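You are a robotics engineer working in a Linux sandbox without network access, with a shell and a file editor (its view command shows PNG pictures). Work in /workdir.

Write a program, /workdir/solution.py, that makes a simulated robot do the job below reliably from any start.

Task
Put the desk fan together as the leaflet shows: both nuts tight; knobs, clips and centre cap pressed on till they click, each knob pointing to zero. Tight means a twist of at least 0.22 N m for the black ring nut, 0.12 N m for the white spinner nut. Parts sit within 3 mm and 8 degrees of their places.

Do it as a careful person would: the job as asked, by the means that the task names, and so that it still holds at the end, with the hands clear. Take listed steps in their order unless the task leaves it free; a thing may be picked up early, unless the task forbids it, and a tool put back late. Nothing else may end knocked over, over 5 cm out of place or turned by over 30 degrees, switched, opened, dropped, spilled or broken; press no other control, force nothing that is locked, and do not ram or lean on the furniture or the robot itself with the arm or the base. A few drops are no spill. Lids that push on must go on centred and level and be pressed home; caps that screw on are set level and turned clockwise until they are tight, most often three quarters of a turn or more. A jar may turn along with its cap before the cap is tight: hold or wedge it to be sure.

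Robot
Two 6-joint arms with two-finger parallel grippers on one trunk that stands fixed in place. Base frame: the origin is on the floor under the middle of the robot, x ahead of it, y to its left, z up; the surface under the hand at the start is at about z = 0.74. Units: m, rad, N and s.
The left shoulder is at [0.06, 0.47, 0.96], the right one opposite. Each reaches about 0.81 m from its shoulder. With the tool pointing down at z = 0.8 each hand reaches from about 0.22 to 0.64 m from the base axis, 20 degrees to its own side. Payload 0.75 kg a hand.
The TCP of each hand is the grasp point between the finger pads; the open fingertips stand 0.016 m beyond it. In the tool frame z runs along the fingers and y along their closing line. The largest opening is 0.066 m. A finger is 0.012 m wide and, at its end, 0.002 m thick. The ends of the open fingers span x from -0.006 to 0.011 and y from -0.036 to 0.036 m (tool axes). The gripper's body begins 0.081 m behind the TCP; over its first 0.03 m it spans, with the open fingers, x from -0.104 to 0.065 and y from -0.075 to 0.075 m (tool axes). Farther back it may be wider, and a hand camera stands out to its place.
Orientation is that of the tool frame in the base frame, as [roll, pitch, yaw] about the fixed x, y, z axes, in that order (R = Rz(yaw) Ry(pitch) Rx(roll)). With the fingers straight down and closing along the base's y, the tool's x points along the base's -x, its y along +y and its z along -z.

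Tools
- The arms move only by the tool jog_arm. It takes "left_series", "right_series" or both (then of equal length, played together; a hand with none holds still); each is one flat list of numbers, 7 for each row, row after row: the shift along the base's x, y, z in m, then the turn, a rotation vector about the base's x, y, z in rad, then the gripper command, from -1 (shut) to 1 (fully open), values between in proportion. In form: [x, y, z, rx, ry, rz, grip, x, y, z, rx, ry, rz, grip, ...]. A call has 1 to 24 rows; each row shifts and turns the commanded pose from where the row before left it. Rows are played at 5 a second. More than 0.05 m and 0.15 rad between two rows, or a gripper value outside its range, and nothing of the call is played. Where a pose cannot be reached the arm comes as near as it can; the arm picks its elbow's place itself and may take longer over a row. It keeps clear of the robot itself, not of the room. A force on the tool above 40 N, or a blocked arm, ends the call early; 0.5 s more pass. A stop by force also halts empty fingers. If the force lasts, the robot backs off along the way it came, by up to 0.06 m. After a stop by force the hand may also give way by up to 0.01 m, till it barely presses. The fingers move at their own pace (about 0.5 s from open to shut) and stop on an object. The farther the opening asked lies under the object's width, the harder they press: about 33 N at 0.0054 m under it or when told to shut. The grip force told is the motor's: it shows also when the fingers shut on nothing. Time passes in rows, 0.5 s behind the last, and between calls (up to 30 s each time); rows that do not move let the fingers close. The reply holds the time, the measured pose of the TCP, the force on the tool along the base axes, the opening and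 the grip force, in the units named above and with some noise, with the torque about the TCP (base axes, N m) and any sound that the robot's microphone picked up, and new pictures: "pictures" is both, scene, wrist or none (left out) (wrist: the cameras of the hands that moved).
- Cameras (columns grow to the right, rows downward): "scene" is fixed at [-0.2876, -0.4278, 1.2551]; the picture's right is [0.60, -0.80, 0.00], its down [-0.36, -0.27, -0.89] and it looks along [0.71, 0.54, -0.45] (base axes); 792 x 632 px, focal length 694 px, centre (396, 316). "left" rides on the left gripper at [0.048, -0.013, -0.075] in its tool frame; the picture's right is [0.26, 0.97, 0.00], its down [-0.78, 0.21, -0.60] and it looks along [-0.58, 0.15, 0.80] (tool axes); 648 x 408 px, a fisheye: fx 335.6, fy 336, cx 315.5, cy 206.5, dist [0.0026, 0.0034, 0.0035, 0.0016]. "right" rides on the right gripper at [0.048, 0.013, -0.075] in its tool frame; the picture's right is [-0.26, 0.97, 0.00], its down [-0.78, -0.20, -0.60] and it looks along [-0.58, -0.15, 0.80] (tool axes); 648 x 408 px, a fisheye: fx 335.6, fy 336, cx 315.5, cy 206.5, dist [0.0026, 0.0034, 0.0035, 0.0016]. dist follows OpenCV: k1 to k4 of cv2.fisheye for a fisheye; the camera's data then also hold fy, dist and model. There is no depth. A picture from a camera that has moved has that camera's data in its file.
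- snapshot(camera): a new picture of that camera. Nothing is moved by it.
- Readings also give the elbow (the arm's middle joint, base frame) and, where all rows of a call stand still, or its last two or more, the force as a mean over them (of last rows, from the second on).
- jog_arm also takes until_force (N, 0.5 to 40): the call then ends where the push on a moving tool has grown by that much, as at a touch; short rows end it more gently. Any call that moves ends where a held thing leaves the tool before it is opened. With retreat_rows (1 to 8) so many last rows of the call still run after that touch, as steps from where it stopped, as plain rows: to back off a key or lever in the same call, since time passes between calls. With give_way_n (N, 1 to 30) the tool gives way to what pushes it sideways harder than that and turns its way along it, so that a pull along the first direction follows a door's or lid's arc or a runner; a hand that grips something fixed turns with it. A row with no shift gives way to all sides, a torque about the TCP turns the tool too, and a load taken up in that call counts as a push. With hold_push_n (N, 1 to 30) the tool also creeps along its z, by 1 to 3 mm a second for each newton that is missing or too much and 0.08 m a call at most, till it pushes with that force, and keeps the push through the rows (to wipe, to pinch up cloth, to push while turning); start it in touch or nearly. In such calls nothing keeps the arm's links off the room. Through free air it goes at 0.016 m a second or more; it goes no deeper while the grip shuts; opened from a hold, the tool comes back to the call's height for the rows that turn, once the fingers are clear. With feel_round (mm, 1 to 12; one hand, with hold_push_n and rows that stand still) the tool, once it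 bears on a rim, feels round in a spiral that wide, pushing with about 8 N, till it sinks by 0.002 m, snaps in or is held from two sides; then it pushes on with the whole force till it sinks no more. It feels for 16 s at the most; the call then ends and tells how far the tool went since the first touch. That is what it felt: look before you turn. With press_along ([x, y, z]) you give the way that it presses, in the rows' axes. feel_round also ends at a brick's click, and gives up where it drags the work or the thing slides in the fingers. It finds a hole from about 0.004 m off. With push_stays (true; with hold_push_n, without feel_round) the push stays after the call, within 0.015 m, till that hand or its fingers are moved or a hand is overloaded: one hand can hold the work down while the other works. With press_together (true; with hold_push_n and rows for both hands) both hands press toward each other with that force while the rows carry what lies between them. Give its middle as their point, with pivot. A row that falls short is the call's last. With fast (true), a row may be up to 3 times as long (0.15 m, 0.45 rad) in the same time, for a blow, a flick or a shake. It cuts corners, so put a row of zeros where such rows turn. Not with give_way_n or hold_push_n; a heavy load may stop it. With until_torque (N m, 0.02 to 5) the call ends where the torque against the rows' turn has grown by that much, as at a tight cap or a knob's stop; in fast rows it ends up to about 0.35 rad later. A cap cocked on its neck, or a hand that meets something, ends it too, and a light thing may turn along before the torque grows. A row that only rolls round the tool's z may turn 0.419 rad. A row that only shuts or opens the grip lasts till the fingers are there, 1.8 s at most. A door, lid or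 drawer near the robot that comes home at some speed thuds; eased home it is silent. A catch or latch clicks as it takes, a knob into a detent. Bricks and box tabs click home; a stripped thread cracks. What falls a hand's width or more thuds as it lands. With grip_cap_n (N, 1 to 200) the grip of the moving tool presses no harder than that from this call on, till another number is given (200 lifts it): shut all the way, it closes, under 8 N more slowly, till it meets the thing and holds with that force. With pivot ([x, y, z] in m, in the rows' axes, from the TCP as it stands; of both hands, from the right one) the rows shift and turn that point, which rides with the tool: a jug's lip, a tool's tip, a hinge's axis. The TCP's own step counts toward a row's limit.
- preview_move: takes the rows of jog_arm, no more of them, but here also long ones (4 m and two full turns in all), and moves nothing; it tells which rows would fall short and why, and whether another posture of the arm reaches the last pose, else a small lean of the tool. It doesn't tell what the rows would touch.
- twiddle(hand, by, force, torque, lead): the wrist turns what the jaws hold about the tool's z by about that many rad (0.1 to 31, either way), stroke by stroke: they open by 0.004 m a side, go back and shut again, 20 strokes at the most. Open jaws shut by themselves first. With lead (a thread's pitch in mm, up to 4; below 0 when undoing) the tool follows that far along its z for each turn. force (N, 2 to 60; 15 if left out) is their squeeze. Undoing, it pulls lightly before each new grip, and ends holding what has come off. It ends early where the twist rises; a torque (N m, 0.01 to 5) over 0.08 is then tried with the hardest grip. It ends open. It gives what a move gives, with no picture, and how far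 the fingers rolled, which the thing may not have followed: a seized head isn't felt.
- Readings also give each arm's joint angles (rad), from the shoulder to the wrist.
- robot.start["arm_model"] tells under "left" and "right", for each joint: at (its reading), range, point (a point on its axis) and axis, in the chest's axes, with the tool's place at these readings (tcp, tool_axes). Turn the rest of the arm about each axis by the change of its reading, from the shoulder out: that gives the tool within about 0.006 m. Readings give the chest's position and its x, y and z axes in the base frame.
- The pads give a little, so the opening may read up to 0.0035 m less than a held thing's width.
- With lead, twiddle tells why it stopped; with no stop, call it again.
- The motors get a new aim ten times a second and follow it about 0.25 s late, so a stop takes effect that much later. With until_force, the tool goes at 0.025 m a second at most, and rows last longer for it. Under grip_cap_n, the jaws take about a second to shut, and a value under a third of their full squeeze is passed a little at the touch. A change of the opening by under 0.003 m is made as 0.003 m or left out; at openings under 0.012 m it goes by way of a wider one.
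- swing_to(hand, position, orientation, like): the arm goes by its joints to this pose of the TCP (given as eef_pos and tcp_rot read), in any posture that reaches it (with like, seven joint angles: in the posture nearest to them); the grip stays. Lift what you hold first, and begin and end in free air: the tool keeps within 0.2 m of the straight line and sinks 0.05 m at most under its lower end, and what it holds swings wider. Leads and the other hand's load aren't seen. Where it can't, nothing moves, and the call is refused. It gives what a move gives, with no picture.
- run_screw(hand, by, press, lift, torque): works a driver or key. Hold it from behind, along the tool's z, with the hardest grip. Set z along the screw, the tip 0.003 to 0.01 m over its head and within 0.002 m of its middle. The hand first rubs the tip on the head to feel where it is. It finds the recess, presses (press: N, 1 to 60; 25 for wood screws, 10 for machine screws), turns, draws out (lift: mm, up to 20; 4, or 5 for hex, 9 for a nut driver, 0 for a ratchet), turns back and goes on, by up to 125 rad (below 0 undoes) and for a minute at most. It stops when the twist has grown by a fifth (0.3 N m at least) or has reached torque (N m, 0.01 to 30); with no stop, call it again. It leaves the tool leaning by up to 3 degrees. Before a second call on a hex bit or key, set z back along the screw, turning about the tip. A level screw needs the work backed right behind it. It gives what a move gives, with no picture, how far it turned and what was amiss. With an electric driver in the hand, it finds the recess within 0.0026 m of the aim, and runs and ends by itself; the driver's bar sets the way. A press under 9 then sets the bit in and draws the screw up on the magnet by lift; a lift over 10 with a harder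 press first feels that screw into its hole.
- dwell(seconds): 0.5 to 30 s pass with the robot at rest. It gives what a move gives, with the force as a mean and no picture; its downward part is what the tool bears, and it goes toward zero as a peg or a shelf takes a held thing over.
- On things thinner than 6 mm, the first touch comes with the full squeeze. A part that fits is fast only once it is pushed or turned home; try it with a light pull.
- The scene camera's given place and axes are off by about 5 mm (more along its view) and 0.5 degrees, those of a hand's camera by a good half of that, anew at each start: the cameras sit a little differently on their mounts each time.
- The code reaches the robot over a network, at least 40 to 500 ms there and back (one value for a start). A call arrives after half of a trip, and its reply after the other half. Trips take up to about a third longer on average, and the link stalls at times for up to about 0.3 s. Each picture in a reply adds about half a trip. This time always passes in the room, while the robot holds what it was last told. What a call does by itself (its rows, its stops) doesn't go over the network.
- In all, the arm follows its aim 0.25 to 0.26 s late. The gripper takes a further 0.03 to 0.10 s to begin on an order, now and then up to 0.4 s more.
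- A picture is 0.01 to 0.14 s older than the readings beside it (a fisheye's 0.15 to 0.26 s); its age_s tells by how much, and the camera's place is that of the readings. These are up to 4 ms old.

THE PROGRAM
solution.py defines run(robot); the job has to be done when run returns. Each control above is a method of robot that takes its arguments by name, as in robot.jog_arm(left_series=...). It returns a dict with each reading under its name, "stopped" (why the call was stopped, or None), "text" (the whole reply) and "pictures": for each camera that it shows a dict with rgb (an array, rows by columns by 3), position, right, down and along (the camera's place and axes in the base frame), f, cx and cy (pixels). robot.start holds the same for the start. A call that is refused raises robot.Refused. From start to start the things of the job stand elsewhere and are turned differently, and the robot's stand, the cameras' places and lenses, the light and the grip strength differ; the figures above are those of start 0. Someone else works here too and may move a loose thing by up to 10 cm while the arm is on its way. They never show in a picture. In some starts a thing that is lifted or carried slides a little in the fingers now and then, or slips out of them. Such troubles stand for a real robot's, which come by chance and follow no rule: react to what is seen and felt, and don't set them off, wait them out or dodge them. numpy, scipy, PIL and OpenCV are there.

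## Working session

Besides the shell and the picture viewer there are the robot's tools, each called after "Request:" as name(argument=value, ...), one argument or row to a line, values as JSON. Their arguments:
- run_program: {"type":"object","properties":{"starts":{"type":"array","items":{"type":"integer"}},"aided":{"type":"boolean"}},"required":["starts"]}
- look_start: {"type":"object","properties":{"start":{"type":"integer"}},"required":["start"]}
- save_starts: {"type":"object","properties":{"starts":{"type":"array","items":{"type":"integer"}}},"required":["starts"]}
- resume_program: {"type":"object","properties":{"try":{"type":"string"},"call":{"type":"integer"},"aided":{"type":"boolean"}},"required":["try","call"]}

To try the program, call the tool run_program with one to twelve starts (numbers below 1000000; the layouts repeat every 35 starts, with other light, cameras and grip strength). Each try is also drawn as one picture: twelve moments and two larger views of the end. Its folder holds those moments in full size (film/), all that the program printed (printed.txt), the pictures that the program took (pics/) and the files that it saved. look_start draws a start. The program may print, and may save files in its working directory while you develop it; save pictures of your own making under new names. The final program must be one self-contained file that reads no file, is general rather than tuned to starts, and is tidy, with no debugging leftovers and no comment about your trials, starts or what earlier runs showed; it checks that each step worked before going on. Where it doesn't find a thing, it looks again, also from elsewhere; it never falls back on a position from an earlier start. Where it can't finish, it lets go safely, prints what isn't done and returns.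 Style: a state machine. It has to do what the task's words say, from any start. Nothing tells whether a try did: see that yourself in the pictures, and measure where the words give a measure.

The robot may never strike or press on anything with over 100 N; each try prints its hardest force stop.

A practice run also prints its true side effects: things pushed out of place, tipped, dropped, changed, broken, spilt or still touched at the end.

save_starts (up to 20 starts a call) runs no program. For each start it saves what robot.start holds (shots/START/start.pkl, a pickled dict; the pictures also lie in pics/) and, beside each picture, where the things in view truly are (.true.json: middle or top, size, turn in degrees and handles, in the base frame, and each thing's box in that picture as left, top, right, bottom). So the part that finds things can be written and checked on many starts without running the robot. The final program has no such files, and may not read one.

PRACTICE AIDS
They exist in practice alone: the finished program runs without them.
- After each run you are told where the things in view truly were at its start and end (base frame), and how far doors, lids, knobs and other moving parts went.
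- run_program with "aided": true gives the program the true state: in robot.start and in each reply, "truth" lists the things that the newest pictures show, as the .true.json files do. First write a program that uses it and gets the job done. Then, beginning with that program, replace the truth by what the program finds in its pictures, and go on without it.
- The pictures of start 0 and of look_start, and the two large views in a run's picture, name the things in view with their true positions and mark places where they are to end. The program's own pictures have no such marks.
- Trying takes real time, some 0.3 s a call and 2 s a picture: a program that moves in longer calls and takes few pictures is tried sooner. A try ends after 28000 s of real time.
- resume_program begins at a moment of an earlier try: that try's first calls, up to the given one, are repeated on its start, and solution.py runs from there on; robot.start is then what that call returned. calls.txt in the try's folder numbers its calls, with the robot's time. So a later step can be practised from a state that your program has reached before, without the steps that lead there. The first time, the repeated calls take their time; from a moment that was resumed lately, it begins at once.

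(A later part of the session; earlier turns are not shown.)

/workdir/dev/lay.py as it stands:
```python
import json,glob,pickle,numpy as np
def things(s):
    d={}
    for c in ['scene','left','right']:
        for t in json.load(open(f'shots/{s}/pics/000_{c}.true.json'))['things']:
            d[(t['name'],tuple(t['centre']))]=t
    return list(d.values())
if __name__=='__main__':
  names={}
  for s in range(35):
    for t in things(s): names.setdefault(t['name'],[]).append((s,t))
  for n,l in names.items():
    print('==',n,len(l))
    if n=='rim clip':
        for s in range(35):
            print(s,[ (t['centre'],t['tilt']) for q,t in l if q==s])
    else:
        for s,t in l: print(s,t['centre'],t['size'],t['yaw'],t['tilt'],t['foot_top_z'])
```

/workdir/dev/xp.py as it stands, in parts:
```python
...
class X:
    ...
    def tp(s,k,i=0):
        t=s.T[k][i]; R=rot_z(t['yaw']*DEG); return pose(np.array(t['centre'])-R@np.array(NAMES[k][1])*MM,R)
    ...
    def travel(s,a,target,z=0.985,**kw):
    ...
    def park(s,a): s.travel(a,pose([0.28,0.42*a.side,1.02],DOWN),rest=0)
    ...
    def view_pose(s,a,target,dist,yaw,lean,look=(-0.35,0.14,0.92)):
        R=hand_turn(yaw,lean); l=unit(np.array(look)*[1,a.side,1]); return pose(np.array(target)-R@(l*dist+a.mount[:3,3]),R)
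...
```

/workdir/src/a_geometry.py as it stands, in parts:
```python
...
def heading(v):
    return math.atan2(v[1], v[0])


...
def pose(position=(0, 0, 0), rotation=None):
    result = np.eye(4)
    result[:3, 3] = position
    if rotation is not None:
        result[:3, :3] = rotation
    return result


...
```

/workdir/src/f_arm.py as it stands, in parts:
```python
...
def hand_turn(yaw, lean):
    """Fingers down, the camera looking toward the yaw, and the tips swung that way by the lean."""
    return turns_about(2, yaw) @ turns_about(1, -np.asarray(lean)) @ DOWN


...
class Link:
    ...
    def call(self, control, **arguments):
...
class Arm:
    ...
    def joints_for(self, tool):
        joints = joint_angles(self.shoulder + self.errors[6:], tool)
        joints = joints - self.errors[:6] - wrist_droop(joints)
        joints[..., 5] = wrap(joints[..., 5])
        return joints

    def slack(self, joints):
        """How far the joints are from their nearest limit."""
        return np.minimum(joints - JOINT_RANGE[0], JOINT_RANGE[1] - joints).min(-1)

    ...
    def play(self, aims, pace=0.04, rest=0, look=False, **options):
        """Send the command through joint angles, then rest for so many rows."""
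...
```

Request:
resume_program(
  try="runs/031_start24",
  call=551,
  aided=true,
)

```text
start 24: the program ran to its end; ended at 1074 s after 19 calls; force stops 0; side effects: none; picture: runs/032_start24/film.png
truly, at the start (base frame, m): desk fan stand middle [0.477, 0.057, 0.82], turned -90.0 degrees; small white guard middle [0.554, 0.227, 0.772], turned 176.0 degrees; hub spacer middle [0.297, 0.185, 0.752], turned -97.0 degrees; small orange propeller middle [0.341, 0.354, 0.758], turned 61.0 degrees; small teal guard middle [0.478, -0.245, 0.77], turned -6.0 degrees; black speed knob middle [0.59, -0.01, 0.756], turned -152.0 degrees; red timer knob middle [0.332, -0.313, 0.756], turned -63.0 degrees; black ring nut middle [0.563, 0.362, 0.753], turned -2.0 degrees; white spinner nut middle [0.472, 0.455, 0.752], turned 17.0 degrees; rim clip middle [0.298, -0.093, 0.754], turned 169.0 degrees; rim clip middle [0.333, 0.179, 0.754], turned -149.0 degrees; rim clip middle [0.342, -0.105, 0.754], turned -62.0 degrees; rim clip middle [0.298, -0.162, 0.754], turned -155.0 degrees; centre cap middle [0.329, -0.252, 0.755], turned 24.0 degrees; grey work board middle [0.444, 0.057, 0.744], turned -90.0 degrees
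truly, at the end (base frame, m): desk fan stand middle [0.342, 0.024, 0.82], turned -84.0 degrees; small white guard middle [0.364, 0.027, 0.86], turned 98.0 degrees; hub spacer middle [0.363, 0.027, 0.857], turned -149.0 degrees; small orange propeller middle [0.368, 0.03, 0.872], turned 38.0 degrees; small teal guard middle [0.364, 0.026, 0.894], turned 8.0 degrees; black speed knob middle [0.59, -0.01, 0.756], turned -152.0 degrees; red timer knob middle [0.302, -0.012, 0.777], turned -81.0 degrees; black ring nut middle [0.364, 0.027, 0.846], turned -35.0 degrees; white spinner nut middle [0.364, 0.027, 0.89], turned -9.0 degrees; rim clip middle [0.298, -0.094, 0.754], turned 169.0 degrees; rim clip middle [0.333, 0.179, 0.754], turned -149.0 degrees; rim clip middle [0.342, -0.105, 0.754], turned -62.0 degrees; rim clip middle [0.314, -0.041, 0.883], turned -104.0 degrees; centre cap middle [0.364, 0.026, 0.912], turned 24.0 degrees; grey work board middle [0.445, 0.057, 0.744], turned -90.0 degrees; purple plug middle [0.543, 0.541, 0.746], turned 90.0 degrees
  refit cap [-0.82  2.09  1.68 -0.01  0.05 -0.  ] 0.76 180
   settle 1 [-0.37  0.26  0.03 -0.15  0.14 -0.1 ]
   settle 0 [ 0.34  0.39 -0.07 -0.04 -0.09 -0.29]
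[4] shut t=1050.7 p=[ 327.98 -250.36  770.83] F=[-0.6, -1.6, 5.0] M=[-0.16, 0.24, 0.06] gap=36.9 gf=31.1 
  inhand [ 0.21 -0.13 -0.74  0.17  0.08 -0.03] 0.43 153 held [ 3.08 -0.26 20.34]
   high dS [-0.19 -0.99 -0.17 -0.04  0.38  0.17] 0.77 92 part-seat [ 0.08  2.1   9.35 -0.77 -0.69 -0.09] 0.43 152 [([0.363, 0.029, 0.931], 24.0, 0)]
   settle 1 [ 0.66 -0.19 -0.66 -0.1   0.12  0.15]
   low dS [0.42 0.05 0.32 0.08 0.12 0.09] 0.73 101 part-seat [-1.3   0.16  3.52 -0.24 -0.37 -0.23] 0.43 153 [([0.362, 0.027, 0.925], 24.0, 1)]
saved c3 at call 8
[9] plain t=1062.9 p=[365.47  27.9  930.38] F=[-2.9, -3.1, 1.5] M=[-0.19, 0.07, 0.0] gap=36.9 gf=31.2 
[-0.05  0.25 -5.87 -0.07  0.19 -0.3 ]
   in dS [-0.   -0.03 -0.03  0.04  0.11  0.18] 0.76 106 part-seat [-0.29  0.23 -5.68 -0.62  0.42 -0.47] 0.42 152 [([0.364, 0.027, 0.916], 24.0, 1)]
3 [-0.35 -0.15 -7.96 -0.81  0.55 -0.42] [-4.1, -6.7, 3.0]  [([0.364, 0.026, 0.913], 2), ([0.364, 0.027, 0.894], 0)]
3 [-0.59 -0.5  -7.95 -0.95  0.64 -0.42] [-6.2, -10.4, 2.1]  [([0.364, 0.026, 0.913], 2), ([0.364, 0.026, 0.894], 0)]
7 [-0.64 -0.21 -9.76 -0.92  0.49 -0.32] [1.1, 1.2, 9.0] heard: snap [([0.364, 0.026, 0.912], 0), ([0.364, 0.026, 0.894], 0)]
[19] up t=1073.5 p=[363.29  24.45 958.63] F=[0.9, 1.0, -4.3] M=[0.14, -0.1, 0.03] gap=51.7 gf=0.1 
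      cap [([0.364, 0.026, 0.912], 24.0, 0)]
      teal guard [([0.364, 0.026, 0.894], 8.0, 0)]
saved c4 at call 19
```

```bash
cd /workdir && cat > solution.py <<'E'
import sys; sys.path.insert(0,'/workdir/dev')
from xp import *
def run(robot):
    x=X(robot); a=x.arms['right']; x.park(x.arms['left'])
    x.travel(a,pose([0.36,-0.1,0.96],hand_turn(0.8,0.1))); rng=np.random.default_rng(0); a0=a.aim.copy(); out=[]
    W=np.array([0,0,0,1,1,1.]); B=np.array([1,1,1,0,0,0.])
    def series(name,M,prof,amp=6,n=12):
        E=[]
        for i in range(n):
            aim=a0+M*rng.uniform(-amp,amp,6)*1e-3
            a.play([aim-M*p*1e-3 for p in prof]+[aim],rest=1); E.append((a.joints-aim)*1e3)
        E=np.array(E); out.append((name,E)); print(name,'mean',E.mean(0).round(1),'sd',E.std(0).round(1))
    series('15',W,[15,15]); series('30',W,[30,30]); series('60',W,[60,60]); series('30 ramp',W,[30,30,20,10]); series('60 ramp',W,[60,60,30,15,7])
    series('dither',W,[30,-24,19,-15,12,-9,7,-5,3,-2]); series('dither2',W,[20,20,-16,-16,12,12,-9,-9,6,6,-3,-3])
    series('overshoot',W,[30,30,-10])
    series('big',B*[.4,1,1,0,0,0],[50,50],4); series('big ramp',B*[.4,1,1,0,0,0],[50,50,25,12,6],4)
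    pickle.dump(out,open('out.pkl','wb'))
E
```

```text
(no output)
```

Request:
run_program(
  starts=[24],
  aided=true,
)

```text
start 24: the program ran to its end; ended at 270 s after 122 calls; force stops 0; side effects: none; picture: runs/033_start24/film.png
truly, at the start (base frame, m): desk fan stand middle [0.477, 0.057, 0.82], turned -90.0 degrees; small white guard middle [0.554, 0.227, 0.772], turned 176.0 degrees; hub spacer middle [0.297, 0.185, 0.752], turned -97.0 degrees; small orange propeller middle [0.341, 0.354, 0.758], turned 61.0 degrees; small teal guard middle [0.478, -0.245, 0.77], turned -6.0 degrees; black speed knob middle [0.59, -0.01, 0.756], turned -152.0 degrees; red timer knob middle [0.332, -0.313, 0.756], turned -63.0 degrees; black ring nut middle [0.563, 0.362, 0.753], turned -2.0 degrees; white spinner nut middle [0.472, 0.455, 0.752], turned 17.0 degrees; rim clip middle [0.298, -0.093, 0.754], turned 169.0 degrees; rim clip middle [0.333, 0.179, 0.754], turned -149.0 degrees; rim clip middle [0.342, -0.105, 0.754], turned -62.0 degrees; rim clip middle [0.298, -0.162, 0.754], turned -155.0 degrees; centre cap middle [0.329, -0.252, 0.755], turned 24.0 degrees; grey work board middle [0.444, 0.057, 0.744], turned -90.0 degrees
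truly, at the end (base frame, m): desk fan stand middle [0.477, 0.057, 0.82], turned -90.0 degrees; small white guard middle [0.554, 0.227, 0.772], turned 176.0 degrees; hub spacer middle [0.297, 0.185, 0.752], turned -97.0 degrees; small orange propeller middle [0.341, 0.354, 0.758], turned 61.0 degrees; small teal guard middle [0.478, -0.245, 0.77], turned -6.0 degrees; black speed knob middle [0.59, -0.01, 0.756], turned -152.0 degrees; red timer knob middle [0.332, -0.313, 0.756], turned -63.0 degrees; black ring nut middle [0.563, 0.362, 0.753], turned -2.0 degrees; white spinner nut middle [0.472, 0.455, 0.752], turned 17.0 degrees; rim clip middle [0.298, -0.093, 0.754], turned 169.0 degrees; rim clip middle [0.333, 0.179, 0.754], turned -149.0 degrees; rim clip middle [0.342, -0.105, 0.754], turned -62.0 degrees; rim clip middle [0.298, -0.162, 0.754], turned -155.0 degrees; centre cap middle [0.329, -0.252, 0.755], turned 24.0 degrees; grey work board middle [0.444, 0.057, 0.744], turned -90.0 degrees; purple plug middle [0.543, 0.541, 0.746], turned 90.0 degrees
15 mean [ 2.4  7.3  6.9  0.6 -1.7 -5.1] sd [2.  1.2 0.9 2.2 3.2 2.2]
30 mean [ 2.6 10.3  5.9 -0.5  0.5 -4.3] sd [0.6 0.9 1.3 2.5 3.1 4. ]
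60 mean [ 3.6 12.5  1.5 -1.4  3.4 -3.7] sd [1.2 0.5 0.9 2.2 2.4 2.9]
30 ramp mean [ 1.3 13.   8.9 -1.5 -3.6 -5.9] sd [0.6 0.7 3.7 2.  4.7 3.1]
60 ramp mean [ 0.3 11.1 12.2  0.2 -4.2 -6.5] sd [0.7 0.6 1.6 1.9 2.  2.7]
dither mean [ 1.7 10.2 10.7  1.3  0.2 -1.9] sd [0.8 0.5 1.1 1.7 2.5 2.3]
dither2 mean [ 3.4 10.1  7.2  0.9  3.5 -0.7] sd [0.8 0.6 3.4 1.7 4.  3. ]
overshoot mean [ 3.8  9.8  5.1  2.6  6.2 -0.5] sd [0.6 0.5 2.  1.1 3.5 1.6]
big mean [ 1.1 -4.8  7.   2.5  1.4 -2.3] sd [2.1 4.6 6.5 1.3 4.  2.3]
big ramp mean [-1.9 -5.8  9.5  3.4 -0.  -3.4] sd [2.5 2.3 3.8 0.8 2.4 3.2]
```

```bash
cd /workdir && df -h . | tail -1; for r in 009_start24 012_start24 017_start24 022_start24 023_start24; do echo "== $r"; tail -n +3 runs/$r/solution.py | cut -c1-330; done
```

```text
/dev/vda        252G  2.4G   79G   3% /
== 009_start24
def run(robot):
    x=X(robot); x.calibrate(); x.save(f'cal{start_no()}')
    S=x.tp('stand'); S[2,3]=0.748
    a=min(x.arms.values(),key=lambda a:norm(S[:2,3]-a.shoulder[:2])); az=heading(S[:3,3]-a.shoulder)
    goal=np.array([0.365,0.02,0.748])
    for lean in np.arange(0,50,5)*DEG:
        G=pose(S[:3,3]+[0,0,0.078],hand_turn(az,lean))@pose([0,0,-0.008])
        H=pose([0,0,0.09])@G
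        if a.slack(a.joints_for(H))>0.05: break
    print('lean',lean/DEG)
    x.travel(a,H); x.settle(a,H,quiet=False)
    for dz in(0.06,0.03,0):
        a.move(pose([0,0,dz])@G,rest=1,pace=0.015); print(difference(pose([0,0,dz])@G,a.tool)*U)
    x.say(a,'at grip'); a.grip(0,rest=3); x.say(a,'shut'); x.tt(a,'stand')
    T=a.tool
    a.move(pose([0,0,0.004])@T,rest=2); x.say(a,'lifted'); x.tt(a,'stand')
    d=goal-S[:3,3]; n=int(norm(d)/0.02)
    for k in range(1,n+1):
        r=a.move(pose(d*k/n+[0,0,0.004])@T,rest=1,pace=0.005); x.say(a,'drag'); print('     err',difference(pose(d*k/n+[0,0,0.004])@T,a.tool)*U); x.tt(a,'stand')
        if r['stopped']: break
    a.grip(FULL_GAP,rest=3); x.say(a,'open'); x.tt(a,'stand')
    a.move(pose([0,0,0.1])@a.tool); x.park(a)
== 012_start24
def run(robot):
    x=X(robot); x.load('cal24',True); a=x.arms['right']; a.opening=FULL_GAP; x.arms['left'].opening=FULL_GAP
    x.link.call('snapshot',camera='scene')
    S=x.tp('stand'); S[2,3]=0.748; K=x.tp('timer knob'); K[2,3]=0.748
    seat=S@placed(KNOB_X,KNOB_Y,22); print(S[:3,3],yaw_of(S)/DEG,yaw_of(K)/DEG,seat[:3,3])
    best=[]
    for yaw in np.arange(-180,180,10)*DEG:
        for lean in (0,10,20):
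            G=pose([0,0,0.010])@pose(rotation=hand_turn(yaw,lean*DEG))@pose([0,0,-0.011]); T=seat@G
            sl=min(a.slack(a.joints_for(P@G)) for P in(seat,K)); 
            # clearance of the body from the motor
            pts=apply(inverse(T),apply(S,np.array([(0,0,z) for z in np.arange(.09,.15,.01)])))
            d=np.linalg.norm(np.maximum(0,np.maximum(np.array([-.104,-.075,-.3])-pts,pts-np.array([.065,.075,-.081]))),axis=1).min()
            best.append((min(sl,0.3)+min(d,0.03)*10-lean*0.002,yaw,lean,G,sl,d))
    _,yaw,lean,G,sl,d=max(best,key=lambda b:b[0]); print(yaw/DEG,lean,sl,d)
    held=x.pick(a,'timer knob',K,G,0.045); x.tt(a,'timer knob')
    T=lambda h:pose([0,0,h])@seat@inverse(held)
    v=a.view(x.travel(a,T(0.025),look=True))
    f=x.fit(v,'stand',S,(.004,.004,.003,.01,.01,.03),reach=20,blockers=[(BODIES['timer knob'],inverse(a.mount)@held)]); print('stand',difference(f.world,S)*U,f.support,f.count)
    S=f.world; seat=S@placed(KNOB_X,KNOB_Y,22)
    x.settle(a,T(0.012),quiet=False); x.tt(a,'timer knob','stand')
    x.keep=(S,held); x.save('k1')
    for h in np.arange(10,-8,-2):
        r=a.move(T(h*MM),rest=1,free=False,pace=0.005); x.say(a,f'h {h}'); print('    ',difference(a.tool@held,seat)*U)
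    x.tt(a,'timer knob','stand')
    a.grip(0.045,look=True); x.say(a,'open','timer knob','stand'); a.move(pose([0,0,0.03])@a.tool,rest=2,look=True); x.say(a,'up','timer knob','stand')
== 017_start24
def run(robot):
    x=X(robot); x.load('k1',True); x.arms['right'].opening=FULL_GAP; x.park(x.arms['right']); a=x.arms['left']; x.link.call('snapshot',camera='scene')
    S=x.tp('stand'); S[2,3]=0.748; W=x.tp('white guard'); W[2,3]=0.748; C=[]
    for ang in np.arange(4)*90*DEG:
        for side in(1,-1):
            G=top_grip(0.0363-0.008,ang+side*90*DEG,0,*(along(ang)[:2]*0.0742))
            for k in range(4):
                seat=placed(0,0,87.8)@round_about(90*k)
                C.append((min(a.slack(a.joints_for(P@G)) for P in(W,pose([0,0,.06])@W,S@seat,pose([0,0,.07])@S@seat)),side,ang/DEG,k,G,seat))
    C.sort(key=lambda c:-c[0]); print([c[:4] for c in C[:6]]); _,_,_,_,G,seat=C[0]
    held=x.pick(a,'white guard',W,G,0.02,h=0.04,hover=0.014); x.tt(a,'white guard')
    T=lambda h:pose([0,0,h])@S@seat
    v=a.view(x.travel(a,T(0.07)@inverse(held),z=0.97,look=True)); st=BODIES['stand']
    S,held=x.both(a,'white guard',held,S,st,seat,'high',v=v,reach=20,sd=(.001,.001,.001,.02,.02,.02))
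    x.settle(a,T(0.062),held,height=.004,tolerance=.001); x.settle(a,T(0.024),held,height=.003,tolerance=.001,quiet=False)
    S,held=x.both(a,'white guard',held,S,st,seat,'mid',sd=(.001,.001,.001,.02,.02,.02))
    x.settle(a,T(0.008),held,height=.0015,tolerance=.0004,quiet=False)
    S,held=x.both(a,'white guard',held,S,st,seat,'low',sd=(.001,.001,.001,.02,.02,.02))
    x.settle(a,T(0.008),held,height=.0015,tolerance=.0004,quiet=False)
    x.keep=(S,held,seat); x.save('w1')
    a.move(T(0.0)@inverse(held),free=False,rest=2,pace=0.002); x.say(a,'down'); print(difference(a.tool@held,T(0))*U)
    S,held=x.both(a,'white guard',held,S,st,seat,'down',sd=(.001,.001,.001,.02,.02,.02))
    a.grip(0.016,look=True); x.say(a,'open','white guard'); a.move(pose([0,0,0.03])@a.tool,rest=2,look=True); x.say(a,'up','white guard','stand'); x.save('w2')
== 022_start24
def run(robot):
    x=X(robot); x.load('n1'); a=x.arms['left']; S,held,_=x.keep; k='spinner nut'
    st=Body(moved(BODIES['white guard'],placed(0,0,87.8)@round_about(2)).solids)+moved(Body(BODIES['propeller'].solids[:1]+[Solid(62,(4,16),shows='')]),placed(0,0,114))+Body(BODIES['stand'].solids[5:6])
    T=a.tool.copy(); T[:3,3]=[.42,.33,.748+.0135+.0126]; x.travel(a,pose([0,0,.02])@T,z=.81); a.move(T,rest=1,free=False,pace=.005); x.tt(a,k); a.grip(.04); x.tt(a,k); a.move(pose([0,0,.04])@T)
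    W=pose([*x.tp(k)[:2,3],.748]); az=heading(W[:3,3]-a.shoulder)
    held=x.pick(a,k,W,top_grip(0.004,az)@pose([.0025,0,0]),0.04,sd=(.004,.004,.001,.003,.003,.001)); x.tt(a,k)
    S,held,seat=x.thread(a,k,held,S,st,0.144,heading(S[:3,3]-a.shoulder)-az-yaw_of(S),name='n2',depth=.006); x.keep=(S,held,seat); x.save('n3')
    z=(inverse(S)@a.tool@held)[2,3]
    S=x.screw(a,k,S,st,z,0.004,0.024,8,0.2,n=9); x.tt(a,k,'propeller')
    a.move(pose([0,0,.05])@a.tool,rest=2,look=True); x.keep=(S,None,None); x.save('n4')
== 023_start24
def run(robot):
    x=X(robot); x.load('n2'); a=x.arms['left']; S,held,seat=x.keep; k='spinner nut'
    st=Body(moved(BODIES['white guard'],placed(0,0,87.8)@round_about(2)).solids)+moved(Body(BODIES['propeller'].solids[:1]+[Solid(62,(4,16),shows='')]),placed(0,0,114))
    T=lambda h:pose([0,0,h])@S@seat
    a.move(T(-.003)@inverse(held),free=False,rest=1,pace=.003); a.bear(held,2); print(difference(a.tool@held,T(0))*U); x.tt(a,k)
    a.grip(0,rest=2,grip_cap_n=8); a.roll(2.6-a.joints[5],until_torque=.08); x.say(a,'first'); x.tt(a,k,'stand','propeller')
    z=a.tool[2,3]; a.move(pose([0,0,.004])@a.tool,free=False,rest=2); x.say(a,f'pull {(a.tool[2,3]-z)*1e3:.1f}'); a.relax(); x.tt(a,k,'stand')
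    S=x.screw(a,k,S,st,.141,0.004,0.024,6,0.19,n=14); x.tt(a,k,'propeller')
    a.move(pose([0,0,.05])@a.tool,rest=2,look=True); x.keep=(S,None,None); x.save('n4')
```

```bash
cd /workdir && python3 - <<'E'
import sys; sys.path.insert(0,'dev')
from lay import *
for s in range(35):
    T={t['name']:t for t in things(s)}; st=T['desk fan stand']; b=T['grey work board']
    print(s,st['centre'][:2],int(st['yaw']),'|',b['centre'][:2],int(b['yaw']),b['size'][:2],end='   ' if s%2==0 else '\n')
E
```

```text
0 [0.559, 0.093] 94 | [0.452, 0.05] -90 [0.78, 0.35]   1 [0.497, -0.029] 61 | [0.444, -0.038] -90 [0.78, 0.35]
2 [0.485, -0.15] -90 | [0.452, -0.15] -90 [0.78, 0.35]   3 [0.483, -0.045] -89 | [0.45, -0.046] -89 [0.78, 0.35]
4 [0.544, 0.137] -18 | [0.452, 0.15] -90 [0.78, 0.35]   5 [0.517, 0.145] -90 | [0.452, 0.15] -90 [0.78, 0.35]
6 [0.492, -0.049] -91 | [0.459, -0.049] -91 [0.78, 0.35]   7 [0.389, -0.029] -77 | [0.447, -0.043] -90 [0.78, 0.35]
8 [0.485, 0.15] -90 | [0.452, 0.15] -90 [0.78, 0.35]   9 [0.556, -0.02] -108 | [0.452, -0.05] -90 [0.78, 0.35]
10 [0.55, -0.071] -105 | [0.453, -0.048] -89 [0.78, 0.35]   11 [0.567, 0.094] -110 | [0.452, 0.1] -90 [0.78, 0.35]
12 [0.562, 0.071] 23 | [0.453, 0.07] -88 [0.78, 0.35]   13 [0.485, 0.05] -90 | [0.452, 0.05] -90 [0.78, 0.35]
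14 [0.368, -0.05] -99 | [0.463, -0.032] -90 [0.78, 0.35]   15 [0.421, 0.072] -81 | [0.452, 0.05] -90 [0.78, 0.35]
16 [0.383, 0.113] -83 | [0.452, 0.05] -90 [0.78, 0.35]   17 [0.509, -0.019] -137 | [0.452, 0.0] -90 [0.78, 0.35]
18 [0.559, -0.06] 34 | [0.447, -0.053] -90 [0.78, 0.35]   19 [0.496, -0.048] 5 | [0.451, -0.045] -88 [0.78, 0.35]
20 [0.551, -0.045] -63 | [0.466, -0.026] -91 [0.78, 0.35]   21 [0.491, -0.052] -91 | [0.458, -0.052] -91 [0.78, 0.35]
22 [0.563, 0.062] 115 | [0.452, 0.05] -90 [0.78, 0.35]   23 [0.533, 0.043] -106 | [0.443, 0.057] -90 [0.78, 0.35]
24 [0.477, 0.057] -90 | [0.444, 0.057] -90 [0.78, 0.35]   25 [0.561, 0.038] 166 | [0.457, 0.047] -90 [0.78, 0.35]
26 [0.523, 0.026] -100 | [0.455, -0.044] -93 [0.78, 0.35]   27 [0.485, -0.15] -90 | [0.452, -0.15] -90 [0.78, 0.35]
28 [0.416, -0.005] -3 | [0.45, 0.005] -92 [0.78, 0.35]   29 [0.559, 0.085] -96 | [0.452, 0.063] -89 [0.78, 0.35]
30 [0.49, 0.027] 101 | [0.455, 0.054] -91 [0.78, 0.35]   31 [0.535, -0.01] -7 | [0.44, -0.043] -90 [0.78, 0.35]
32 [0.561, 0.091] -99 | [0.456, 0.056] -90 [0.78, 0.35]   33 [0.54, 0.182] -90 | [0.507, 0.182] -90 [0.78, 0.35]
34 [0.469, 0.156] -80 | [0.465, 0.119] -90 [0.78, 0.35]   
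```

```bash
cd /workdir && cat > solution.py <<'E'
import sys; sys.path.insert(0,'/workdir/dev')
from xp import *
def run(robot):
    x=X(robot); S=x.tp('stand'); S[2,3]=0.748
    for a in x.arms.values(): x.park(a)
    x.link.call('snapshot',camera='scene')
    for a in x.arms.values():
        x.robot.tag='survey'
        for px,py,yaw,lean in((.27,.42,0,0),(.39,.43,0,0),(.51,.42,0,5),(.49,.16,-15,5),(.38,.14,-15,0),(.27,.13,-15,0)):
            x.travel(a,pose([px,py*a.side,1.0],hand_turn(yaw*a.side*DEG,lean*DEG)),look=True)
        az=heading(S[:3,3]-a.shoulder); x.robot.tag='calib'
        for dist,dy,lean in((.27,0,.2),(.27,-.9,.1),(.27,.9,.1),(.33,0,.55),(.27,-.5,.45),(.27,.5,.45),(.26,1.5,0),(.26,-1.5,0)):
            T=x.view_pose(a,S[:3,3]+[0,0,.06],dist,az+dy,lean)
            if a.slack(a.joints_for(T))<0 or T[2,3]<0.93: continue
            x.travel(a,T,z=0.95,look=True)
        x.park(a)
E
```

```text
(no output)
```

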